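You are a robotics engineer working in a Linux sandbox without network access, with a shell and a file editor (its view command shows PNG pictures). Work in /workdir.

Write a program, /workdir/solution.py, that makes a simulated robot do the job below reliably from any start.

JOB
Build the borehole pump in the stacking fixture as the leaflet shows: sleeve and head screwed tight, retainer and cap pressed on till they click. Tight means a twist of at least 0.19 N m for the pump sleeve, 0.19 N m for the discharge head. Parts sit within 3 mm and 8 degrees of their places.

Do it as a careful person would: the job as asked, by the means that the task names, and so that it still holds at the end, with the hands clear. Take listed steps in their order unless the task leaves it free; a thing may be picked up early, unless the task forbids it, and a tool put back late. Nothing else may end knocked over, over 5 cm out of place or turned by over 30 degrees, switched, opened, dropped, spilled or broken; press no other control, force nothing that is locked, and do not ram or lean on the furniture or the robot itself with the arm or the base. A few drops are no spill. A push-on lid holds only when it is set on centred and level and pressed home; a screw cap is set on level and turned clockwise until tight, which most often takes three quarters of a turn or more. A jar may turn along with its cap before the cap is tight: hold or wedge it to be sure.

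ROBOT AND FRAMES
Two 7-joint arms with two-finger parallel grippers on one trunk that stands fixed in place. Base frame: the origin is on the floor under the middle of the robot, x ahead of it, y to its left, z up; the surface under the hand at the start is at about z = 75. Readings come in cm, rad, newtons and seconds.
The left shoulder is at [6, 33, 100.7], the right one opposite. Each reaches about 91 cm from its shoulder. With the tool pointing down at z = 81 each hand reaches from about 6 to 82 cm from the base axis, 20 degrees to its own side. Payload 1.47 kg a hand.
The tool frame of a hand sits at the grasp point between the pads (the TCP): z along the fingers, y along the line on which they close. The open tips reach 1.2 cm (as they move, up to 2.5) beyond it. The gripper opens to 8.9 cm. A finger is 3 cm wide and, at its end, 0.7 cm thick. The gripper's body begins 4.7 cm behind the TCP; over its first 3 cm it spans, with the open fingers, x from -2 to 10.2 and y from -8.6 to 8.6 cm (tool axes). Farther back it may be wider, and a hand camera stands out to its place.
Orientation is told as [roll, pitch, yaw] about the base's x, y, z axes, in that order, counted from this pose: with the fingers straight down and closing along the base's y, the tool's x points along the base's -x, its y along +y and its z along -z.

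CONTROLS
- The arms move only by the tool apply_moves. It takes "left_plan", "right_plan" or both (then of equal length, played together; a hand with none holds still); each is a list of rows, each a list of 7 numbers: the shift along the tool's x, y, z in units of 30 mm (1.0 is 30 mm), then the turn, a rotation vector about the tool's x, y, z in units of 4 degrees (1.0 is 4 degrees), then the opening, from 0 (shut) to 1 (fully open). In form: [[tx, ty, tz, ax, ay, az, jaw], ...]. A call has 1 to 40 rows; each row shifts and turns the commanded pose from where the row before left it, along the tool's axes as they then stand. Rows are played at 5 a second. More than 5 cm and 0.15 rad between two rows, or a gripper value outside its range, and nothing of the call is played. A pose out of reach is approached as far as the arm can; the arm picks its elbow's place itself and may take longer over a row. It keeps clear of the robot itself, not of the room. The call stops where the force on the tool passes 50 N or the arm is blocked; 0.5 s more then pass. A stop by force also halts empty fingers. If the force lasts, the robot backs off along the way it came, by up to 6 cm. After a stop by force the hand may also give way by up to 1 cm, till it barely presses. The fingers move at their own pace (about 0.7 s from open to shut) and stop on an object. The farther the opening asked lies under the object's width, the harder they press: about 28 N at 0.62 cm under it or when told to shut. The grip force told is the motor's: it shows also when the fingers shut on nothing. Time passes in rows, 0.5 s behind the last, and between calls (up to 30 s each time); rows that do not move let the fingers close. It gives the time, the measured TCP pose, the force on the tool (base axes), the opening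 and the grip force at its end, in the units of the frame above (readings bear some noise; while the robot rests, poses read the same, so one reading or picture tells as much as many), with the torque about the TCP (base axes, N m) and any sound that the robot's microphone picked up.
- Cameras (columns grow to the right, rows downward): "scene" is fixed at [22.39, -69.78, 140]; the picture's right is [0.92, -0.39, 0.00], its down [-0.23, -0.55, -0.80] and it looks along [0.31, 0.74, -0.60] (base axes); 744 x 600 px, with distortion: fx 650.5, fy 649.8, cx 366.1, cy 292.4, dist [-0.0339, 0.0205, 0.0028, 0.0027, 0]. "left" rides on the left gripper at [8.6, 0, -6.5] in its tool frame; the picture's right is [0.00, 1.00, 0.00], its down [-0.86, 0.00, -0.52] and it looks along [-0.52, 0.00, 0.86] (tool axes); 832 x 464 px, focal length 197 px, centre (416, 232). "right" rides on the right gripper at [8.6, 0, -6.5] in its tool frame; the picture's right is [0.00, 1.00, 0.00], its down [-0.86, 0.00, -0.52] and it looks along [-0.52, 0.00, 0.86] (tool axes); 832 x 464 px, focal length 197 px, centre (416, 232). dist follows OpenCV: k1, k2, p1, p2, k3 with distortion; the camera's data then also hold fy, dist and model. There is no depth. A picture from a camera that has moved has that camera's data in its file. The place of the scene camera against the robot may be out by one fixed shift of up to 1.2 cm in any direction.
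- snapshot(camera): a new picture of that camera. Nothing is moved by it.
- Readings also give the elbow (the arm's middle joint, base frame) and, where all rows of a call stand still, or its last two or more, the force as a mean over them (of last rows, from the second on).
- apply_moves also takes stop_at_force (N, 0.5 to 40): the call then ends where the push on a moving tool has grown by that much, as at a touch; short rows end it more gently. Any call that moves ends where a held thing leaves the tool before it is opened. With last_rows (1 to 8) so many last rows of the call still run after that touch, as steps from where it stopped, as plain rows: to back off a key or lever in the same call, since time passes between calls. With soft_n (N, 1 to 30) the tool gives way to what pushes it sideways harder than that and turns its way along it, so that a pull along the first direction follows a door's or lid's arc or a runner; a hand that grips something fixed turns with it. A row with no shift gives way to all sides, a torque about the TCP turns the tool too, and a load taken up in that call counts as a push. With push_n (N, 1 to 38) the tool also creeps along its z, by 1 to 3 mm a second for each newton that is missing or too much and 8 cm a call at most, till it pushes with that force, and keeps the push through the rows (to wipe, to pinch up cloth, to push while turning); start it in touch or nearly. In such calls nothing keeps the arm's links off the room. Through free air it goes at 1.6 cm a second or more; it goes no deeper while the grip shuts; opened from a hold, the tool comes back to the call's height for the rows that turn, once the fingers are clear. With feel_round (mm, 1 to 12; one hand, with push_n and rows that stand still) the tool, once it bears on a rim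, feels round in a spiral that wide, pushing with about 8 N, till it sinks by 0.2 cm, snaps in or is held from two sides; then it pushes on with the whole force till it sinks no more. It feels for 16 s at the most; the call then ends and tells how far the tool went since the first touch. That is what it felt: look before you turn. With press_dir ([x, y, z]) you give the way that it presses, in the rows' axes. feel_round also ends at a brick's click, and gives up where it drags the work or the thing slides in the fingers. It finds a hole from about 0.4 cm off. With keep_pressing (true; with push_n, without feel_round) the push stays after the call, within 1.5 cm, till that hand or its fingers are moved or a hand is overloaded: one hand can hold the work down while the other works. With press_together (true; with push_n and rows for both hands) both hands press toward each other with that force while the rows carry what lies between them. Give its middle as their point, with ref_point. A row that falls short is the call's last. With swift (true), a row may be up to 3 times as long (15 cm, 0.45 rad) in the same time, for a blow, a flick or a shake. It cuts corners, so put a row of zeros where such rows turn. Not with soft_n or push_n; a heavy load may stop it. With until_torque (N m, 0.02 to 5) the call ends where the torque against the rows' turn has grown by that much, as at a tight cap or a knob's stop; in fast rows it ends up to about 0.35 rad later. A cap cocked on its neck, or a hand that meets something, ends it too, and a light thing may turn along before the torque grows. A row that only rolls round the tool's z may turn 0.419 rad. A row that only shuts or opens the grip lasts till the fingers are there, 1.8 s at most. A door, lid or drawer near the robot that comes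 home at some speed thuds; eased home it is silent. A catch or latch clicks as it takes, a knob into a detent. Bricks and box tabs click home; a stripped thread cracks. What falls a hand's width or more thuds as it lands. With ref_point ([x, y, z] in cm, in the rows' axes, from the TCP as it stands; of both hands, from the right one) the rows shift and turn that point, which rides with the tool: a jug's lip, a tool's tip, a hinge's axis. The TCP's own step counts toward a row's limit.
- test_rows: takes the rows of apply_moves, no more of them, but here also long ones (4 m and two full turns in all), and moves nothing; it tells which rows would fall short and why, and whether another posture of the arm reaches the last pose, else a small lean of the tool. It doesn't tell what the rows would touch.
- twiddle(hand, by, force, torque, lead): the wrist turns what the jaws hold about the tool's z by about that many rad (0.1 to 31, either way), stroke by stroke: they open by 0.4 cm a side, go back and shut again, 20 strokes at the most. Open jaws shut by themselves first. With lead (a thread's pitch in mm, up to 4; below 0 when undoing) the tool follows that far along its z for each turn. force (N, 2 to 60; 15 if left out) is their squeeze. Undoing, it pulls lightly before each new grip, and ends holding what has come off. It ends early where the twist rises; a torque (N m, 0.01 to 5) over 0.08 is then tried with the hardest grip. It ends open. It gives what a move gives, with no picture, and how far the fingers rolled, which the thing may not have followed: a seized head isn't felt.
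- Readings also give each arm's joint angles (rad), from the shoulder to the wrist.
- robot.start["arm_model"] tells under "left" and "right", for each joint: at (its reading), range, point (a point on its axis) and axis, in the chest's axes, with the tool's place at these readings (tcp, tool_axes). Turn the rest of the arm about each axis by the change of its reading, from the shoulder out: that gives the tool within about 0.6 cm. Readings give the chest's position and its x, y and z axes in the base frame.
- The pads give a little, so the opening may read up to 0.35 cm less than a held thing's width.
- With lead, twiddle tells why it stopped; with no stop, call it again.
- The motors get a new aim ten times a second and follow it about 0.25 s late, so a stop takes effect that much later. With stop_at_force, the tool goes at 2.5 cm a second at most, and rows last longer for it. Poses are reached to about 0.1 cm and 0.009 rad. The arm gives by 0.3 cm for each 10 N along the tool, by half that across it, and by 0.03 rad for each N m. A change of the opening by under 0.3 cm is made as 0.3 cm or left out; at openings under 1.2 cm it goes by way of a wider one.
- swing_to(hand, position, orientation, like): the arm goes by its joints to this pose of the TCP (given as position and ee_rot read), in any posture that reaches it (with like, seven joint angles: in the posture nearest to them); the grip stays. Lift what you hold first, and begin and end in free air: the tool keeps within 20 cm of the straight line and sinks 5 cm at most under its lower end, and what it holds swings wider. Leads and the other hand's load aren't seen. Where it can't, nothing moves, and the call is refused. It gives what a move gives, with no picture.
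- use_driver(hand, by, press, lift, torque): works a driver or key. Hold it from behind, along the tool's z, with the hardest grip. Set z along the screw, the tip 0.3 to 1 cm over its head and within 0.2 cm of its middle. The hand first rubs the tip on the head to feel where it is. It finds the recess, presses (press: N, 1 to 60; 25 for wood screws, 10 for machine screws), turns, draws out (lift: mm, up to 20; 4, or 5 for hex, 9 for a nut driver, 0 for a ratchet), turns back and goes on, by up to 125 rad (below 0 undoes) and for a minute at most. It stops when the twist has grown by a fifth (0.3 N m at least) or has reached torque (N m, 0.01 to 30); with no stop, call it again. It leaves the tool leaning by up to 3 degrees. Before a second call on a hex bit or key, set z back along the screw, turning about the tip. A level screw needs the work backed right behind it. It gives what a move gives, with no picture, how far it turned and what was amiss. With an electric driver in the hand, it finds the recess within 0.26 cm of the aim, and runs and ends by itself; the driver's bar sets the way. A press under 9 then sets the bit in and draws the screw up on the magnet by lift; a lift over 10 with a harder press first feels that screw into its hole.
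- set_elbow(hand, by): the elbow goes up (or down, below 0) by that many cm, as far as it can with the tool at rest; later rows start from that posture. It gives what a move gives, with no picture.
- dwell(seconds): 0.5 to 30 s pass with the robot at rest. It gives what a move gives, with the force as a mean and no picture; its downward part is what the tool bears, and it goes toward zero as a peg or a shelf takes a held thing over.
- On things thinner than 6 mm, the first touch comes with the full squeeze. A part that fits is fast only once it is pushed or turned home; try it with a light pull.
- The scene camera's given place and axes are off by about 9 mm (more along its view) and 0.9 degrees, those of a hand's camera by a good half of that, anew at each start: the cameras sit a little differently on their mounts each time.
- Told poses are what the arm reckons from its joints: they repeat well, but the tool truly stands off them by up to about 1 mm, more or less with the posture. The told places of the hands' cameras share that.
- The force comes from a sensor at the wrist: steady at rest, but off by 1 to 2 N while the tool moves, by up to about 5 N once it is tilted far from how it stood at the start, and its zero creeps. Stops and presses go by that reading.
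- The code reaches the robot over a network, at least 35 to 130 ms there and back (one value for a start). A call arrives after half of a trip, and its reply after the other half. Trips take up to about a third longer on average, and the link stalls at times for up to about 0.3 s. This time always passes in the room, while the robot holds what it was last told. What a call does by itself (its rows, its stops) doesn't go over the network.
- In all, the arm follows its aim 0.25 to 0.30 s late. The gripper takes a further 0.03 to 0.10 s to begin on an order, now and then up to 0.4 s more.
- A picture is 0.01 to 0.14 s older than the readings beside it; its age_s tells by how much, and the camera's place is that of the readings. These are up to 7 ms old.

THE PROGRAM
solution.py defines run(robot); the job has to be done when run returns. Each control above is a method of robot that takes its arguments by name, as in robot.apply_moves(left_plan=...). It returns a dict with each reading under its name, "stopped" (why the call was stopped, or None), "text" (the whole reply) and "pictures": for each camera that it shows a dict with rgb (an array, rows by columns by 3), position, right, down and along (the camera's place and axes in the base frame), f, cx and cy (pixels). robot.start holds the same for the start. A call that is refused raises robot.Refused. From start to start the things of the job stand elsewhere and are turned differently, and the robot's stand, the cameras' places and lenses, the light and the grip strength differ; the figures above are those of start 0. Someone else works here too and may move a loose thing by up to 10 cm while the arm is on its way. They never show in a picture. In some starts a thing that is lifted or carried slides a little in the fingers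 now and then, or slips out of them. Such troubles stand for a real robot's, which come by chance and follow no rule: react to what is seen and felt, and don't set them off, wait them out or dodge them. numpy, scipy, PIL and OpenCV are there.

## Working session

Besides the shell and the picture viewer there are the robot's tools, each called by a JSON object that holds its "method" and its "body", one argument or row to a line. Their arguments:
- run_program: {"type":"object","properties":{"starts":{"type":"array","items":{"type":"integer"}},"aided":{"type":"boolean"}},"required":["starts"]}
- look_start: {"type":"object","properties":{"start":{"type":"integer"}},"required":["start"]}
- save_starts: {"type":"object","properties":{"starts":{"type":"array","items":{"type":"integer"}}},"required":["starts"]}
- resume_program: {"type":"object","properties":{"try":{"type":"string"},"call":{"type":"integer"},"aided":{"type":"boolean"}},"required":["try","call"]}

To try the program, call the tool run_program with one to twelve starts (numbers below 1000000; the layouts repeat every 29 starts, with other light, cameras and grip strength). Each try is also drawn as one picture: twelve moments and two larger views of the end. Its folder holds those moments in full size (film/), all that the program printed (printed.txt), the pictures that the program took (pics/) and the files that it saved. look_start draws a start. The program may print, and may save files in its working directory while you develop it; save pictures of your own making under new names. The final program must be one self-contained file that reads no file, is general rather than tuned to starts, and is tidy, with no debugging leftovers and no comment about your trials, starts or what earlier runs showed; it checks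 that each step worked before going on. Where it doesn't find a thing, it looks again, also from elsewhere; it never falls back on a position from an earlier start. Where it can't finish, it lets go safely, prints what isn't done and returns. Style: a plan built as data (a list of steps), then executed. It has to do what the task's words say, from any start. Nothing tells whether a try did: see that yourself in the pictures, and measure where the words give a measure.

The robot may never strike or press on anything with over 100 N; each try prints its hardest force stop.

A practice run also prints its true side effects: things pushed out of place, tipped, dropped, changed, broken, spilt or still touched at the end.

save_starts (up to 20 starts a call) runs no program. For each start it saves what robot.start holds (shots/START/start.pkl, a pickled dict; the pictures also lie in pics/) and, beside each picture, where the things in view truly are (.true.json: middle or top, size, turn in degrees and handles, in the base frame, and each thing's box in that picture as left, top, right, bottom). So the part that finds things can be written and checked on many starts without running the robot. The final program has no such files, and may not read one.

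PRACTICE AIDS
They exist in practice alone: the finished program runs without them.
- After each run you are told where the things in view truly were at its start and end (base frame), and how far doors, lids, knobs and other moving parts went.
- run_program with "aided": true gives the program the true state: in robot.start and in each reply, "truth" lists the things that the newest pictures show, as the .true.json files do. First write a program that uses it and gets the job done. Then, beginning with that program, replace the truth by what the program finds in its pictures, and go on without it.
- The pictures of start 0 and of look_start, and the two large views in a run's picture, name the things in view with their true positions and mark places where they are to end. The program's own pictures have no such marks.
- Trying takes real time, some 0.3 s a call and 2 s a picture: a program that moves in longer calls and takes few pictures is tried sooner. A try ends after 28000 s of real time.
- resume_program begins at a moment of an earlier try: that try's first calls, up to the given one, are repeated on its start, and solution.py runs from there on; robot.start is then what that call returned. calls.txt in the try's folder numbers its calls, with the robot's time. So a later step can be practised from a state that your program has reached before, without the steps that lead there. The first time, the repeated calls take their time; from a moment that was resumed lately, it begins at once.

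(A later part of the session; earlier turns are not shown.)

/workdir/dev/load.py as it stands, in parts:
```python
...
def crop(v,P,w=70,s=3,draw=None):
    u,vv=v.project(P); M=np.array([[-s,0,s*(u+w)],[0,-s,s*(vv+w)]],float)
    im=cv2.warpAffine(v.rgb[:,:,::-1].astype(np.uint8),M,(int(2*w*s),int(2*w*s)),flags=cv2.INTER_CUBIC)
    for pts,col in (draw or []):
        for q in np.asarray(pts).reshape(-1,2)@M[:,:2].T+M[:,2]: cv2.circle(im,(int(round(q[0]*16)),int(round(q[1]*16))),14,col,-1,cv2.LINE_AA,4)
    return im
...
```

```bash
cd /workdir; cat src/g_bench.py src/i_scout.py
```

```text
# ---------------------------------------------------------------- what is known of the bench

class Bench:
    """The leaflet, the fixture with what is built in it, and the loose parts."""

    def __init__(self, leaflet, fixture):
        self.leaflet, self.fixture = leaflet, fixture
        self.loose, self.built, self.block = [], [], None
        self.sleeve_proved = False    # whether it is known which end of the sleeve is its top
        self.last_seen = {}           # for each kind, where against the fixture a part of it went missing
        self.dropped = set()          # kinds of which the missing part may lie in any pose
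        self.fixed = self.furniture()

    def furniture(self):
        """Points on what stands fixed: the leaflet and its prop, the fixture, and the shelf behind with its post."""
        leaflet, fixture, half = self.leaflet, self.fixture, LEAFLET_WIDTH / 2
        sheet = box_corners(np.linspace(-half, half, 36), np.linspace(0, LEAFLET_SLANT, 26), [0])
        face = leaflet.points(sheet[:, 0], sheet[:, 1])
        prop = face + np.outer(19 * (1 - sheet[:, 1] / LEAFLET_SLANT), heading(leaflet.yaw))
        plate = fixture.world(box_corners(np.linspace(-5.5, 5.5, 12), np.linspace(-6.5, 6.5, 14), [1.0]))
        bolts = fixture.world(box_corners((-4.5, 4.5), (-5.5, 5.5), [1.5]))
        shelf = fixture.pos + box_corners(np.linspace(27, 45, 7), np.linspace(-70, 70, 48), [58])
        post = fixture.pos + box_corners(np.linspace(31.5, 37, 3), np.linspace(13, 19.5, 4), np.arange(1, 58, 2.0))
        return np.vstack([face, prop[::2], plate, bolts, fixture.surface(), shelf, post])

    def parts(self, kind):
        return [part for part in self.loose if part.kind == kind]

    def others(self, part=None):
        """The things that stand on the bench besides this part."""
        things = self.loose + [self.block] * (self.block is not None)
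        return [other for other in things if part is None or np.linalg.norm(other.middle - part.middle) > 0.01]

    def surroundings(self, without=None):
        return np.vstack([self.fixed] + [part.surface() for part in self.others(without)])

    def stack(self):
        return np.vstack([self.fixture.surface()] + [part.surface() for part in self.built])

    def obstacles(self, without=None):
        return np.vstack([self.surroundings(without), self.stack()])

    def top(self):
        return float(self.stack()[:, 2].max())

    def last(self, kind):
        return [part for part in [self.fixture] + self.built if part.kind == kind][-1]

    def blockers(self, part=None):
        return [other for other in self.built + self.others(part) if other is not part]

    def on_floor(self, spot):
        """This place at the height of the bench, or of the fixture's plate where that lies under it."""
        return np.r_[spot[:2], BENCH_Z + np.all(np.abs(spot - self.fixture.pos)[:2] < (5.5, 6.5))]

    @staticmethod
    def in_block(part):
        return part.kind == "shaft" and part.upright and abs(part.pos[2] - BENCH_Z - SHAFT_IN_BLOCK) < 0.1

    def add(self, part):
        self.loose.append(part)
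        self.dropped.discard(part.kind)
        self.sleeve_proved &= part.kind != "sleeve"
        if self.in_block(part):
            self.block = Part("block", part.pos - SHAFT_IN_BLOCK * UP)

    def sight(self, part, views, spread=0.6, reach=6, blockers=()):
        """Fits a resting part to the views. Returns it with the share of edges borne out."""
        sway = 0.01 * self.in_block(part)
        near = [other for other in [*self.built, self.block, *blockers] if other is not None]
        spreads = (spread, spread, 0.06 * part.lying, sway, sway, 0.15 * part.lying)
        fitted, support = fit(part, views, spreads, reach, near, pivot=part.spot)
        fitted.pos[2] = part.pos[2]
        return fitted, support

    def finder(self, views, around, span, fallen=None):
        """A finder for the bench, or for a stretch around a place, to which the known things are explained.

        fallen: the kind of a part that has fallen. It may lie on the fixture's plate, a shaft also on its block.
        """
        low, high = self.fixture.pos - [24, 60, 0], self.fixture.pos + [34, 60, 0]
        if around is not None:
            around = np.clip(around, low, high)
            low, high = np.maximum(low, around - span), np.minimum(high, around + span)
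        finder = Finder(views, low, high, [self.leaflet.corners()])
        finder.end_at(self.fixture.pos[0] - 24.5)
        known = [self.fixture] + self.built + (self.loose if fallen == "shaft" else self.others())
        finder.explain(*[hull for part in known for hull in part.hulls()])
        if fallen is None:
            finder.explain(self.fixture.world(box_corners((-5.5, 5.5), (-6.5, 6.5), (0, 1))))
        return finder

    def laid_out(self, finder, kind, count):
        """Matches of a kind of part the way it is laid out for the job, as (score, part)."""
        raised = SHAFT_IN_BLOCK * (kind == "shaft") * UP
        found = [(score, Part(kind, spot + raised)) for spot, score in finder.find(kind, count)]
        if kind == "sleeve":
            yaws = np.radians(np.arange(0, 180, 7.5))
            patterns = [sleeve_pattern(yaw) for yaw in yaws]
            found += [(score, Part.resting(kind, spot, np.pi / 2, yaws[turned.argmax()]))
                      for spot, score, turned in finder.find_turned(patterns, "thing", count)]
        return found

    def fallen(self, finder, kind, count):
        """Matches of a kind of part in any pose in which it can come to rest, as (score, part)."""
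        found = []
        for tilt in np.radians(KINDS[kind].rests):
            pitch = 7.5 if KINDS[kind].height > 9 else 15
            yaws = np.radians(np.arange(0, 360, pitch)) if np.sin(tilt) > 0.1 else [0.0]
            patterns = [Part.resting(kind, np.zeros(3), tilt, yaw).pattern() for yaw in yaws]
            quarter = len(yaws) // 4 + 1
            for spot, _, scores in finder.find_turned(patterns, KINDS[kind].colour, count):
                bests = {scores[i:i + quarter].argmax() + i for i in range(0, len(yaws), quarter)}
                found += [(scores[i], Part.resting(kind, self.on_floor(spot), tilt, yaws[i]))
                          for i in bests if scores[i] > scores.max() - 0.25]
        return found

    def judged(self, matches, views, reach):
        """The matches fitted to the views that show them best, as (merit, part)."""
        found = []
        for score, part in matches:
            if score > 0.25:
                best = sorted(views, key=lambda view: -view.worth(part.surface()))[:2]
                part, support = self.sight(part, best, reach=reach)
                found.append((score + support, part))
        return sorted(found, key=lambda one: -one[0])

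    def search(self, views, kinds, around=None, span=16):
        """Looks in the views for parts of these kinds, laid out as usual, and notes those that it finds."""
        wanted = list(kinds)
        for _ in range(2 * bool(views)):
            finder = self.finder(views, around, span)
            matches = [one for kind in set(wanted) for one in self.laid_out(finder, kind, wanted.count(kind) + 2)]
            for merit, part in self.judged(matches, views, 3):
                if merit > 1.27 and part.kind in wanted and self.vacant(part):
                    wanted.remove(part.kind)
                    self.add(part)
            if len(wanted) in (0, len(kinds)):
                break

    def suspects(self, views, kind):
        """What looks like this kind of part in any pose, the likeliest first."""
        if not views:
            return []
        finder = self.finder(views, None, 0, kind)
        matches = self.fallen(finder, kind, 2) + self.laid_out(finder, kind, 2)
        return [part for merit, part in self.judged(matches, views, 3) if merit > 0.95 and not self.overlaps(part)]

    def examine(self, part, views):
        """How a fallen part lies, from near views. Returns it with the share of edges borne out."""
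        finder, blockers = self.finder(views, part.middle, 4, part.kind), self.blockers(part)
        flat = [guess for _, guess in self.judged(self.fallen(finder, part.kind, 1) + [(1, part)], views, 8)]
        flat = sorted(flat, key=lambda guess: -evidence(guess, views, blockers))[:3]
        leaning = [fit(guess, views, (0.3, 0.3, 0.4, 0.2, 0.2, 0.2), 6, blockers, pivot=guess.middle)[0]
                   for guess in flat]
        best = max(flat + leaning, key=lambda guess: evidence(guess, views, blockers) - 25 * (guess in leaning))
        return self.sight(Part.resting(best.kind, best.spot, best.tilt, best.yaw), views, 0.2, 2)

    def vacant(self, part):
        """Whether no known thing is in this part's place."""
        taken = np.vstack([self.fixed[self.fixed[:, 2] < BENCH_Z + 3]] + [p.surface() for p in self.others()])
        return np.linalg.norm(taken[:, :2] - part.middle[:2], axis=1).min() > 0.6 * part.size.radius + 0.2

    def overlaps(self, part):
        """Whether this part would reach deep into the stack."""
        cuts = part.size.sections
        return any(np.linalg.norm(self.stack() - part.world(z * UP), axis=1).min() < 0.4 * r - 0.3 for r, z in cuts)

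    def refresh(self, view):
        """Notes which loose parts have left their places, wholly or in part, and looks for them nearby."""
        for part in list(self.loose):
            body = self.block if self.in_block(part) else part
            pixels, mask = view.project(body.middle + 0.8 * (body.surface() - body.middle)), view.free_mask(4).copy()
            for mirror in [other for other in self.blockers(part) if other.kind in ("sleeve", "housing")]:
                view.paint(mask, mirror.hulls()[0], 0, 3)
            seen = view.sample(mask, pixels) > 0.99
            if seen.mean() < 0.6 or np.linalg.norm(part.pos - view.camera()[0]) > 45:
                continue
            bare, count = view.sample(view.colour("bench"), pixels)[seen].mean(), len(self.loose)
            if bare > 0.25 and self.sight(part, [view], reach=3)[1] < (0.3 if part.kind == "sleeve" else 0.6):
                self.forget(part)
                self.search([view], [part.kind], part.pos, 16 if bare > 0.7 else 4)
                if bare <= 0.7:
                    part.become(self.loose.pop() if len(self.loose) == count else part)
                    self.add(part)

    def forget(self, part, dropped=False):
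        self.loose.remove(part)
        self.last_seen[part.kind] = (part.middle - self.fixture.pos)[:2]
        if dropped:
            self.dropped.add(part.kind)
        elif self.in_block(part):
            self.block = None


# ---------------------------------------------------------------- moving about and looking

CAMERA = np.array([8.6, 0.0, -6.5])
LOOKOUTS = np.array([(-3, 8), (-3, -8), (0, 32), (0, -32), (12, 34), (12, -34), (-12, 44), (-12, -44)], float)


class Scout:
    """Moves the hands about, one at a time, and keeps up with where things are."""

    def __init__(self, robot):
        self.robot = robot
        self.hands = [Hand(robot, name) for name in ("left", "right")]
        self.active = self.hands[1]
        self.bench = None
        self.axis = {}          # the fixture's middle as each arm reckons it
        self.key_angle = 0.0    # heading of a flat of the hexagon that the next keyed part has to match

    def other(self, hand):
        return self.hands[hand is self.hands[0]]

    def hand_for(self, place):
        return self.hands[int(place[1] < self.bench.fixture.pos[1])]

    def obstacles(self, hand):
        return np.vstack([self.bench.obstacles(), *self.other(hand).hulls()])

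    def travel(self, hand, pos, rot):
        """Takes the hand to a pose by a free way."""
        front = max(self.bench.fixture.pos[0] - 12, 38.0)
        hubs = [(front, y) for y in (self.bench.fixture.pos[1], pos[1], hand.pos[1])]
        stations = hand.route(pos, rot, self.obstacles(hand), hubs)
        stopped = hand.play(hand.path(stations) + stations[-1:])
        if stopped:
            raise Setback("the %s hand was stopped on its way: %s" % (hand.name, stopped))

    def park(self, hand):
        pos = np.array([max(32.0, self.bench.fixture.pos[0] - 16), hand.chain.side * 52.0, BENCH_Z + 28])
        self.travel(hand, pos, attitude(hand.chain.bearing(pos) + np.pi))
        hand.raise_elbow()

    def use(self, hand):
        """Makes this the working hand; the other one is first parked."""
        if hand is not self.active:
            self.park(self.active)
        self.active = hand

    def look(self, hand):
        view = hand.view_of(self.robot.snapshot(camera=hand.name))
        view.screens = self.other(hand).hulls()
        return view

    def look_from(self, hand, poses):
        """A picture from the first of these poses that the hand can go to, as a list of one or none."""
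        for pos, rot in poses:
            self.use(hand)
            try:
                self.travel(hand, pos, rot)
            except NoWay:
                continue
            return [self.look(hand)]
        return []

    def glance(self, hand, target, twist, elevation, lean, distances, spread=0.8, size=4.5):
        """A picture from near of a target, with nothing beyond its own size in the line of sight."""
        self.use(hand)
        obstacles, boxes = self.obstacles(hand), hand.boxes()

        def vantages():
            for distance in distances:
                for aside in sorted(np.arange(-spread, spread + 0.01, spread / 4), key=abs):
                    yaw = hand.chain.bearing(target) + twist + aside
                    rot, sight = attitude(yaw, lean), np.sin(elevation) * UP - np.cos(elevation) * heading(yaw)
                    pos, along = target + distance * sight - rot @ CAMERA, (obstacles - target) @ sight
                    hiding = (along > size) & (along < distance) & (obstacles[:, 2] > BENCH_Z + 1.5) \
                        & (np.linalg.norm(np.cross(obstacles - target, sight), axis=1) < 1.5)
                    if not hiding.any() and headroom(pos, rot, boxes, obstacles) > 1.0 \
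                            and hand.reaches(pos, rot, obstacles):
                        yield pos, rot

        return self.look_from(hand, vantages())

    def glances(self, hand, part, elevation):
        """Pictures from near of a part that is not among the known things, from two sides."""
        self.bench.loose.append(part)
        try:
            return [view for twist in (2.3, 4.0) for view in self.glance(
                hand, part.middle, twist, elevation, 0.0, (17, 21, 25, 29), size=max(4.5, part.size.height / 2 + 1))]
        finally:
            self.bench.loose.remove(part)

    def overview(self, hand, offset):
        """A picture from high over a place of the bench, given against the fixture."""
        eye, fixed = self.bench.fixture.pos + np.r_[offset, 37.0], self.bench.fixed
        yaws = [np.pi * (1 + hand.chain.side / 2), np.pi]
        rots = [attitude(yaw, lean) for lean in (-0.3, -0.55) for yaw in yaws[::1 if abs(offset[1]) > 15 else -1]]
        poses = [(eye - rot @ CAMERA, rot) for rot in rots]
        return self.look_from(hand, (pose for pose in poses
                                     if hand.reaches(*pose, fixed) and clearance(*pose, hand.boxes(), fixed) > 2))

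    def missing(self):
        """The kinds of the parts that are neither built in, nor held, nor known on the bench."""
        kinds = [step.kind for step in PLAN]
        for part in self.bench.built + self.bench.loose + [hand.load for hand in self.hands if hand.load]:
            if part.kind in kinds:
                kinds.remove(part.kind)
        return kinds

    def lay_out(self, views):
        leaflet = find_leaflet(views)
        spot = Finder(views, (30, -25), (80, 35), [leaflet.corners()]).find("fixture")[0][0]
        self.bench = Bench(leaflet, Part("fixture", spot))

    def survey(self):
        """Finds the leaflet, the fixture and the parts, and the errors of the cameras' mounts."""
        seen = {hand: [hand.view_of(self.robot.start)] for hand in self.hands}
        for hand in self.hands:
            hand.unwind()
        for _ in range(3):
            self.lay_out(seen[self.hands[0]] + seen[self.hands[1]])
            supports = []
            for hand in self.hands:
                for ahead, aside in ((0, 32), (-3, 8)):
                    seen[hand] += self.overview(hand, (ahead, hand.chain.side * aside))
                hand.mount[:] = 0
                fixture, support = calibrate(hand.mount, self.bench.fixture, seen[hand])
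                self.axis[hand] = fixture.pos
                supports.append(support)
            if min(supports) > 0.5:
                break
        else:
            raise Trouble("the fixture is not to be seen")
        self.bench = Bench(self.bench.leaflet, Part("fixture", np.mean(list(self.axis.values()), 0)))
        self.bench.search([view for hand in self.hands for view in seen[hand][1:]], self.missing())
        for hand in self.hands[::-1]:
            self.calibrate(hand, seen[hand][1:])

    def calibrate(self, hand, views):
        """Refines the camera's mount and the fixture's place with views from near."""
        for twist, elevation, lean in ((np.pi, 1.3, -0.2), (1.7, 0.9, 0.0), (4.6, 0.8, 0.3)):
            views = views + self.glance(hand, self.axis[hand] + 2 * UP, twist, elevation, lean, (16, 20, 24, 28))
        fixture = calibrate(hand.mount, Part("fixture", self.axis[hand]), views)[0]
        self.axis[hand], self.key_angle = fixture.pos, rotvec_of(fixture.rot)[2]

    def look_for(self, kind, offset, views, checked):
        """Looks over a place of the bench for the missing parts, and for one of this kind that may have fallen."""
        for view in self.overview(self.hands[int(offset[1] < 0)], offset):
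            views.append(view)
            self.bench.refresh(view)
        self.bench.search(views[-1:], [other for other in self.missing() if other not in self.bench.dropped])
        if kind in self.bench.dropped:
            self.seek_fallen(kind, views[-2:], checked)

    def catch_up(self):
        """Looks once over each place from which a part has gone missing."""
        for kind in list(self.bench.last_seen):
            offset = self.bench.last_seen.pop(kind)
            if kind in self.missing():
                self.look_for(kind, offset, [], [])

    def seek(self, kind):
        """The loose parts of a kind. While one of them is missing, it looks from place after place."""
        bench, views, checked = self.bench, [], []
        last = bench.last_seen.pop(kind, np.zeros(2))
        self.catch_up()
        for offset in [last] + sorted(LOOKOUTS, key=lambda offset: np.linalg.norm(offset - last)):
            if kind in self.missing():
                self.look_for(kind, offset, views, checked)
        if not bench.parts(kind):
            self.seek_fallen(kind, views, checked)
        if not bench.parts(kind):
            part, support = max(checked, key=lambda one: one[1], default=(None, 0))
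            if support < 0.42:
                raise Trouble("the %s is not to be seen" % kind)
            bench.add(part)
        return bench.parts(kind)

    def seek_fallen(self, kind, views, checked):
        """Inspects the likeliest places, not yet checked, where the views seem to show this kind of part."""
        fresh = (part for part in self.bench.suspects(views, kind)
                 if all(np.linalg.norm(part.middle - other.middle) > 3 for other, _ in checked))
        for part, support in map(self.inspect, islice(fresh, 2)):
            checked.append((part, support))
            if support > 0.55:
                return self.bench.add(part)

    def inspect(self, part):
        """Looks from near at a part that may have fallen. Returns it as it lies, with the share of edges borne out."""
        hand = self.hand_for(part.middle)
        views = self.glances(hand, part, 0.95) or self.glances(self.other(hand), part, 0.95)
        return self.bench.examine(part, views) if views else (part, 0)

    def confirm(self, part, view, reach=7, blockers=()):
        """Sets a loose part to where this view shows it."""
        expected = part.middle
        self.bench.refresh(view)
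        if part not in self.bench.loose or np.linalg.norm(part.middle - expected) > 1.2:
            part.tried.clear()
            raise Setback("the %s has been moved" % part.kind)
        guesses = [part] + [part.swung(-0.1), part.swung(0.1)] * part.lying
        fitted, support = max((self.bench.sight(guess, [view], reach=reach, blockers=blockers) for guess in guesses),
                              key=lambda one: one[1])
        if support < 0.4:
            self.bench.forget(part)
            self.bench.search([view], [part.kind], part.pos)
            raise Setback("the %s is not where it was seen" % part.kind)
        part.become(fitted)
```

{"method": "run_program", "body": {
  "starts": [116,117,118,119,120,121,122,123,124,125],
  "aided": false
}}

```text
start 116: the program ran to its end; ended at 876 s after 377 calls; force stops 0; side effects: none; picture: runs/026_start116/film.png
truly, at the start (base frame, cm): intake housing middle [46.4, 23.5, 77.8], turned 50.0 degrees; pump shaft middle [56.1, 29.0, 82.5], turned -69.0 degrees; stage impeller middle [34.5, 18.3, 76.2], turned -118.0 degrees; stage diffuser middle [61.5, 3.9, 76.2], turned -112.0 degrees; stage impeller middle [48.6, 42.1, 76.2], turned -40.0 degrees; stage diffuser middle [39.2, 8.6, 76.2], turned 151.0 degrees; stage impeller middle [35.3, 27.2, 76.2], turned 56.0 degrees; stage diffuser middle [32.0, -23.6, 76.2], turned 154.0 degrees; stage impeller middle [38.3, 39.9, 76.2], turned 140.0 degrees; stage diffuser middle [40.5, -1.8, 76.2], turned -76.0 degrees; top bearing middle [60.5, 19.0, 75.8], turned 55.0 degrees; valve poppet middle [57.4, -8.6, 76.8], turned 36.0 degrees; pump sleeve middle [74.0, -23.1, 77.7], turned -69.0 degrees; discharge head middle [41.6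, -20.3, 77.5], turned -53.0 degrees; valve retainer middle [50.3, -12.7, 75.9], turned -90.0 degrees; outlet cap middle [50.9, -24.4, 75.6], turned 150.0 degrees
truly, at the end (base frame, cm): intake housing middle [53.0, 10.0, 78.8], turned 31.0 degrees; pump shaft middle [53.0, 10.1, 85.9], turned -90.0 degrees; stage diffuser middle [52.9, 10.1, 90.0], turned -22.0 degrees; stage diffuser middle [53.1, 10.0, 82.8], turned 166.0 degrees; stage impeller middle [53.0, 10.1, 90.0], turned 30.0 degrees; stage diffuser middle [52.9, 10.0, 87.6], turned 80.0 degrees; stage diffuser middle [53.0, 10.0, 85.2], turned -135.0 degrees; top bearing middle [53.0, 10.1, 92.0], turned -19.0 degrees; valve poppet middle [53.0, 10.1, 96.5], turned 50.0 degrees; pump sleeve middle [53.0, 10.0, 87.3], turned -95.0 degrees; discharge head middle [53.0, 10.0, 95.0], turned -30.0 degrees; valve retainer middle [53.0, 10.0, 97.8], turned -76.0 degrees; outlet cap middle [53.0, 10.0, 98.4], turned -179.0 degrees; shaft block middle [56.0, 29.0, 76.2], turned -69.0 degrees
Setback: the bearing slipped out of the fingers.
The pump is built.

start 117: the program ran to its end; ended at 998 s after 440 calls; force stops 0; side effects: none; picture: runs/026_start117/film.png
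truly, at the start (base frame, cm): intake housing middle [42.6, 30.3, 77.8], turned 177.0 degrees; pump shaft middle [55.8, 34.3, 82.5], turned -83.0 degrees; stage impeller middle [34.1, 30.2, 76.2], turned -68.0 degrees; stage diffuser middle [39.8, 21.4, 76.2], turned -22.0 degrees; stage impeller middle [34.5, 52.3, 76.2], turned -45.0 degrees; stage diffuser middle [52.9, 3.8, 76.2], turned 91.0 degrees; stage impeller middle [36.3, 14.1, 76.2], turned 22.0 degrees; stage diffuser middle [62.0, 0.0, 76.2], turned 60.0 degrees; stage impeller middle [56.3, 59.6, 76.2], turned -35.0 degrees; stage diffuser middle [54.6, -9.6, 76.2], turned 172.0 degrees; top bearing middle [40.6, 40.7, 75.8], turned 166.0 degrees; valve poppet middle [44.6, -10.3, 76.8], turned 50.0 degrees; pump sleeve middle [60.9, 22.8, 77.7], turned -43.0 degrees; discharge head middle [66.5, -17.1, 77.5], turned -48.0 degrees; valve retainer middle [35.2, -9.0, 75.9], turned 124.0 degrees; outlet cap middle [38.2, -25.0, 75.6], turned -163.0 degrees
truly, at the end (base frame, cm): intake housing middle [53.0, 15.0, 78.8], turned 151.0 degrees; pump sleeve middle [53.0, 15.0, 87.3], turned -141.0 degrees; discharge head middle [53.0, 15.0, 95.0], turned -25.0 degrees; valve retainer middle [53.0, 15.0, 97.8], turned 170.0 degrees; outlet cap middle [53.0, 15.0, 98.4], turned -117.0 degrees; shaft block middle [55.8, 34.3, 76.2], turned -83.0 degrees
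The pump is built.

start 118: the program ran to its end; ended at 1016 s after 481 calls; force stops 0; side effects: none; picture: runs/026_start118/film.png
truly, at the start (base frame, cm): intake housing middle [59.1, 33.3, 77.8], turned -41.0 degrees; pump shaft middle [52.9, 20.9, 82.5], turned -72.0 degrees; stage impeller middle [24.5, 23.3, 76.2], turned 98.0 degrees; stage diffuser middle [38.2, -7.5, 76.2], turned -111.0 degrees; stage impeller middle [19.3, 36.0, 76.2], turned -51.0 degrees; stage diffuser middle [29.4, -6.9, 76.2], turned 99.0 degrees; stage impeller middle [37.9, 33.6, 76.2], turned 37.0 degrees; stage diffuser middle [33.7, -17.5, 76.2], turned -128.0 degrees; stage impeller middle [45.6, 36.9, 76.2], turned 165.0 degrees; stage diffuser middle [20.7, -2.0, 76.2], turned 92.0 degrees; top bearing middle [25.2, 12.4, 75.8], turned 75.0 degrees; valve poppet middle [59.2, -33.7, 76.8], turned -79.0 degrees; pump sleeve middle [38.5, 17.5, 77.7], turned 6.0 degrees; discharge head middle [28.6, 3.6, 77.5], turned -124.0 degrees; valve retainer middle [44.2, -18.3, 75.9], turned 53.0 degrees; outlet cap middle [46.3, -10.0, 75.6], turned -123.0 degrees
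truly, at the end (base frame, cm): intake housing middle [43.0, 5.0, 78.8], turned -89.0 degrees; pump shaft middle [43.0, 5.0, 85.9], turned -89.0 degrees; stage diffuser middle [43.0, 5.0, 90.0], turned 78.0 degrees; top bearing middle [43.0, 5.0, 92.0], turned 60.0 degrees; pump sleeve middle [43.0, 5.0, 87.3], turned 106.0 degrees; discharge head middle [43.0, 5.0, 95.0], turned -98.0 degrees; valve retainer middle [43.0, 5.0, 97.8], turned 83.0 degrees; outlet cap middle [43.0, 5.0, 98.4], turned -123.0 degrees
Setback: the housing has been moved.
Setback: the fingers met something on their way down to the diffuser.
Setback: the head slipped out of the fingers.
The pump is built.

start 119: the program ran to its end; ended at 990 s after 417 calls; force stops 0; side effects: none; picture: runs/026_start119/film.png
truly, at the start (base frame, cm): intake housing middle [21.3, 14.6, 77.8], turned 107.0 degrees; pump shaft middle [43.7, 19.8, 82.5], turned -122.0 degrees; stage impeller middle [37.4, 40.8, 76.2], turned -70.0 degrees; stage diffuser middle [47.7, -21.8, 76.2], turned 172.0 degrees; stage impeller middle [34.3, 26.0, 76.2], turned -104.0 degrees; stage diffuser middle [28.7, -3.8, 76.2], turned 175.0 degrees; stage impeller middle [51.9, 2.5, 76.2], turned -112.0 degrees; stage diffuser middle [39.1, -12.3, 76.2], turned -81.0 degrees; stage impeller middle [33.2, 7.7, 76.2], turned 175.0 degrees; stage diffuser middle [35.2, -23.5, 76.2], turned 148.0 degrees; top bearing middle [32.6, 16.9, 75.8], turned -49.0 degrees; valve poppet middle [32.3, -37.2, 76.8], turned 0.0 degrees; pump sleeve middle [43.9, -39.2, 77.7], turned 58.0 degrees; discharge head middle [58.6, -33.3, 77.5], turned -7.0 degrees; valve retainer middle [25.6, -11.4, 75.9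], turned 179.0 degrees; outlet cap middle [26.8, -43.9, 75.6], turned 117.0 degrees
truly, at the end (base frame, cm): intake housing middle [43.0, 0.0, 78.8], turned 91.0 degrees; valve poppet middle [43.1, 0.0, 96.5], turned 166.0 degrees; pump sleeve middle [43.0, 0.0, 87.3], turned 102.0 degrees; discharge head middle [43.0, 0.0, 95.0], turned 40.0 degrees; valve retainer middle [43.0, 0.0, 97.8], turned -166.0 degrees; outlet cap middle [43.0, 0.0, 98.4], turned 146.0 degrees; shaft block middle [43.7, 19.8, 76.2], turned -122.0 degrees
Setback: the impeller has been moved.
The pump is built.

start 120: the program ran to its end; ended at 1008 s after 433 calls; force stops 0; side effects: none; picture: runs/026_start120/film.png
truly, at the start (base frame, cm): intake housing middle [62.2, -4.7, 77.8], turned 1.0 degrees; pump shaft middle [62.8, 31.9, 82.5], turned -83.0 degrees; stage impeller middle [54.6, 42.3, 76.2], turned 90.0 degrees; stage diffuser middle [46.2, -23.3, 76.2], turned -58.0 degrees; stage impeller middle [73.8, 35.1, 76.2], turned -7.0 degrees; stage diffuser middle [68.0, -18.0, 76.2], turned -67.0 degrees; stage impeller middle [41.6, 32.7, 76.2], turned 95.0 degrees; stage diffuser middle [71.3, 14.0, 76.2], turned 95.0 degrees; stage impeller middle [43.4, 49.9, 76.2], turned -56.0 degrees; stage diffuser middle [43.0, 1.0, 76.2], turned 95.0 degrees; top bearing middle [46.8, 13.8, 75.8], turned -125.0 degrees; valve poppet middle [58.7, -34.6, 76.8], turned -130.0 degrees; pump sleeve middle [60.0, 20.6, 77.7], turned 7.0 degrees; discharge head middle [49.0, -9.3, 77.5], turned 76.0 degrees; valve retainer middle [55.8, -18.3, 75.9], turned 57.0 degrees; outlet cap middle [87.1, -18.5, 75.6], turned 128.0 degrees
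truly, at the end (base frame, cm): intake housing middle [63.0, 10.0, 78.8], turned 32.0 degrees; valve poppet middle [63.0, 10.0, 96.5], turned -100.0 degrees; pump sleeve middle [63.0, 10.0, 87.3], turned 143.0 degrees; discharge head middle [63.0, 10.0, 95.0], turned 109.0 degrees; valve retainer middle [63.0, 10.0, 97.8], turned 86.0 degrees; outlet cap middle [63.0, 10.0, 98.4], turned 109.0 degrees; shaft block middle [62.7, 32.0, 76.2], turned -83.0 degrees
The pump is built.

start 121: the program ran to its end; ended at 1100 s after 486 calls; force stops 0; side effects: none; picture: runs/026_start121/film.png
truly, at the start (base frame, cm): intake housing middle [42.5, 27.5, 77.8], turned -157.0 degrees; pump shaft middle [70.5, 25.2, 82.5], turned -73.0 degrees; stage impeller middle [71.6, 41.3, 76.2], turned 58.0 degrees; stage diffuser middle [71.0, -15.5, 76.2], turned -75.0 degrees; stage impeller middle [56.2, 42.8, 76.2], turned 143.0 degrees; stage diffuser middle [52.9, -28.4, 76.2], turned 168.0 degrees; stage impeller middle [54.4, 27.7, 76.2], turned -57.0 degrees; stage diffuser middle [57.4, -13.4, 76.2], turned 54.0 degrees; stage impeller middle [58.0, 36.0, 76.2], turned -177.0 degrees; stage diffuser middle [51.1, -0.6, 76.2], turned 137.0 degrees; top bearing middle [62.0, 21.1, 75.8], turned 66.0 degrees; valve poppet middle [44.1, -10.0, 76.8], turned 124.0 degrees; pump sleeve middle [48.0, 11.9, 77.7], turned 51.0 degrees; discharge head middle [66.9, -40.2, 77.5], turned 112.0 degrees; valve retainer middle [81.1, -30.2, 75.9], turned -152.0 degrees; outlet cap middle [69.1, -25.6, 75.6], turned 164.0 degrees
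truly, at the end (base frame, cm): intake housing middle [63.0, 5.0, 78.8], turned -149.0 degrees; pump sleeve middle [63.0, 5.0, 87.3], turned -174.0 degrees; discharge head middle [63.0, 5.0, 95.0], turned 136.0 degrees; valve retainer middle [63.0, 5.0, 97.8], turned -127.0 degrees; outlet cap middle [63.0, 5.0, 98.4], turned -171.0 degrees; shaft block middle [70.5, 25.3, 76.2], turned -73.0 degrees
The pump is built.

start 122: the program ran to its end; ended at 1169 s after 505 calls; force stops 0; side effects: none; picture: runs/026_start122/film.png
truly, at the start (base frame, cm): intake housing middle [41.6, -9.7, 77.8], turned 111.0 degrees; pump shaft middle [56.5, 16.6, 82.5], turned -84.0 degrees; stage impeller middle [59.6, 36.3, 76.2], turned -59.0 degrees; stage diffuser middle [43.0, -25.6, 76.2], turned 68.0 degrees; stage impeller middle [73.7, 24.2, 76.2], turned 120.0 degrees; stage diffuser middle [46.0, 11.2, 76.2], turned -10.0 degrees; stage impeller middle [46.1, 30.6, 76.2], turned -143.0 degrees; stage diffuser middle [53.4, -33.6, 76.2], turned 95.0 degrees; stage impeller middle [60.8, 9.0, 76.2], turned -13.0 degrees; stage diffuser middle [32.8, -20.7, 76.2], turned -7.0 degrees; top bearing middle [61.7, -0.4, 75.8], turned -179.0 degrees; valve poppet middle [53.3, -41.9, 76.8], turned -93.0 degrees; pump sleeve middle [56.2, -11.8, 77.7], turned 58.0 degrees; discharge head middle [58.2, -24.8, 77.5], turned -58.0 degrees; valve retainer middle [36.6, -32.9, 75.9], turned 23.0 degrees; outlet cap middle [64.8, -37.8, 75.6], turned -79.0 degrees
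truly, at the end (base frame, cm): intake housing middle [53.0, 0.0, 78.8], turned 91.0 degrees; pump sleeve middle [53.0, 0.0, 87.3], turned -132.0 degrees; discharge head middle [53.0, 0.0, 95.0], turned -37.0 degrees; outlet cap middle [53.0, 0.0, 98.4], turned -49.0 degrees
The pump is built.

start 123: the program ran to its end; ended at 905 s after 405 calls; force stops 0; side effects: none; picture: runs/026_start123/film.png
truly, at the start (base frame, cm): intake housing middle [32.7, -4.6, 77.8], turned 148.0 degrees; pump shaft middle [51.9, 15.7, 82.5], turned -103.0 degrees; stage impeller middle [35.6, 17.1, 76.2], turned 146.0 degrees; stage diffuser middle [33.1, -14.3, 76.2], turned -178.0 degrees; stage impeller middle [28.0, 2.9, 76.2], turned 180.0 degrees; stage diffuser middle [28.9, -21.0, 76.2], turned 95.0 degrees; stage impeller middle [28.0, 11.8, 76.2], turned 120.0 degrees; stage diffuser middle [24.5, -9.7, 76.2], turned -9.0 degrees; stage impeller middle [40.4, 31.8, 76.2], turned 14.0 degrees; stage diffuser middle [54.1, -43.7, 76.2], turned -120.0 degrees; top bearing middle [32.7, 33.6, 75.8], turned 110.0 degrees; valve poppet middle [32.0, -39.7, 76.8], turned 66.0 degrees; pump sleeve middle [50.1, -8.7, 77.7], turned 118.0 degrees; discharge head middle [46.4, -17.5, 77.5], turned -91.0 degrees; valve retainer middle [53.0, -33.0, 75.9], turned -154.0 degrees; outlet cap middle [30.6, -30.2, 75.6], turned 54.0 degrees
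truly, at the end (base frame, cm): intake housing middle [43.0, 0.0, 78.8], turned 151.0 degrees; pump shaft middle [43.0, 0.0, 85.9], turned -167.0 degrees; stage impeller middle [43.0, 0.0, 90.0], turned 133.0 degrees; stage diffuser middle [43.1, 0.0, 87.6], turned -163.0 degrees; stage diffuser middle [43.0, 0.1, 90.0], turned 111.0 degrees; stage diffuser middle [42.9, 0.0, 85.2], turned 21.0 degrees; stage diffuser middle [43.0, 0.1, 82.8], turned -1.0 degrees; top bearing middle [43.0, 0.0, 92.0], turned -55.0 degrees; valve poppet middle [43.0, 0.0, 96.5], turned 8.0 degrees; pump sleeve middle [43.0, 0.0, 87.3], turned -40.0 degrees; discharge head middle [43.0, 0.0, 95.0], turned -62.0 degrees; valve retainer middle [43.0, 0.0, 97.8], turned -108.0 degrees; outlet cap middle [43.0, 0.0, 98.4], turned -78.0 degrees
The pump is built.

start 124: the program ran to its end; ended at 856 s after 360 calls; force stops 0; side effects: none; picture: runs/026_start124/film.png
truly, at the start (base frame, cm): intake housing middle [41.0, 48.2, 77.8], turned 103.0 degrees; pump shaft middle [55.2, 32.6, 82.5], turned -59.0 degrees; stage impeller middle [54.2, 45.6, 76.2], turned -75.0 degrees; stage diffuser middle [54.2, 24.1, 76.2], turned -98.0 degrees; stage impeller middle [65.0, 35.6, 76.2], turned 67.0 degrees; stage diffuser middle [57.9, -28.0, 76.2], turned -93.0 degrees; stage impeller middle [34.0, 28.8, 76.2], turned 66.0 degrees; stage diffuser middle [33.2, -10.7, 76.2], turned 133.0 degrees; stage impeller middle [42.9, 35.5, 76.2], turned 59.0 degrees; stage diffuser middle [54.4, -2.2, 76.2], turned 42.0 degrees; top bearing middle [34.6, 40.5, 75.8], turned 87.0 degrees; valve poppet middle [42.9, -34.8, 76.8], turned -95.0 degrees; pump sleeve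 middle [46.7, -15.2, 77.7], turned 164.0 degrees; discharge head middle [36.9, 10.8, 77.5], turned -166.0 degrees; valve retainer middle [61.4, -11.2, 75.9], turned 29.0 degrees; outlet cap middle [62.4, 19.5, 75.6], turned 32.0 degrees
truly, at the end (base frame, cm): intake housing middle [53.0, 10.0, 78.8], turned 32.0 degrees; valve poppet middle [53.0, 10.1, 96.5], turned -52.0 degrees; pump sleeve middle [53.0, 10.0, 87.3], turned 40.0 degrees; discharge head middle [53.0, 10.0, 95.0], turned -176.0 degrees; valve retainer middle [53.0, 10.0, 97.8], turned 58.0 degrees; outlet cap middle [53.0, 10.0, 98.4], turned -42.0 degrees; shaft block middle [55.1, 32.6, 76.2], turned -59.0 degrees
Setback: the bearing has been moved.
The pump is built.

start 125: the program ran to its end; ended at 868 s after 393 calls; force stops 0; side effects: none; picture: runs/026_start125/film.png
truly, at the start (base frame, cm): intake housing middle [29.4, 2.2, 77.8], turned -107.0 degrees; pump shaft middle [55.4, 13.4, 82.5], turned -86.0 degrees; stage impeller middle [64.6, 20.7, 76.2], turned 9.0 degrees; stage diffuser middle [40.6, 10.9, 76.2], turned 40.0 degrees; stage impeller middle [36.9, 22.0, 76.2], turned 148.0 degrees; stage diffuser middle [55.9, -36.4, 76.2], turned -135.0 degrees; stage impeller middle [27.3, 27.5, 76.2], turned 11.0 degrees; stage diffuser middle [30.0, -15.5, 76.2], turned 164.0 degrees; stage impeller middle [41.4, 37.8, 76.2], turned -157.0 degrees; stage diffuser middle [57.9, -3.4, 76.2], turned 91.0 degrees; top bearing middle [31.7, 13.1, 75.8], turned 169.0 degrees; valve poppet middle [53.9, -18.7, 76.8], turned 49.0 degrees; pump sleeve middle [39.5, -2.5, 77.7], turned 97.0 degrees; discharge head middle [45.0, -14.7, 77.5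], turned 76.0 degrees; valve retainer middle [31.9, -26.0, 75.9], turned 23.0 degrees; outlet cap middle [43.6, -33.0, 75.6], turned 0.0 degrees
truly, at the end (base frame, cm): intake housing middle [48.0, 0.0, 78.8], turned -149.0 degrees; valve poppet middle [48.0, 0.1, 96.5], turned 78.0 degrees; pump sleeve middle [48.0, 0.0, 87.3], turned -71.0 degrees; discharge head middle [48.0, 0.0, 95.0], turned 171.0 degrees; valve retainer middle [48.0, 0.0, 97.8], turned 35.0 degrees; outlet cap middle [48.0, 0.0, 98.4], turned 45.0 degrees
Setback: the impeller has been moved.
Setback: the retainer slipped out of the fingers.
The pump is built.
```

```bash
cd /workdir; cmp solution.py /tmp/final_v1.py && echo "solution.py unchanged"; cmp solution.py runs/026_start125/solution.py && echo "same as run 026"
python3 - <<'E'
from PIL import Image, ImageDraw
import glob
runs=sorted(glob.glob('runs/026_start*'))
sheet=Image.new('RGB',(5*400,2*330))
for i,r in enumerate(runs):
    im=Image.open(sorted(glob.glob(r+'/film/*.png'))[-1]).convert('RGB')
    w,h=im.size
    im=im.crop((int(.05*w),0,int(.95*w),int(.9*h))).resize((400,330))
    ImageDraw.Draw(im).text((5,315),r[-8:],fill=(255,255,0))
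    sheet.paste(im,(400*(i%5),330*(i//5)))
sheet.save('view/ends026.png')
E
```

```text
solution.py unchanged
same as run 026
```

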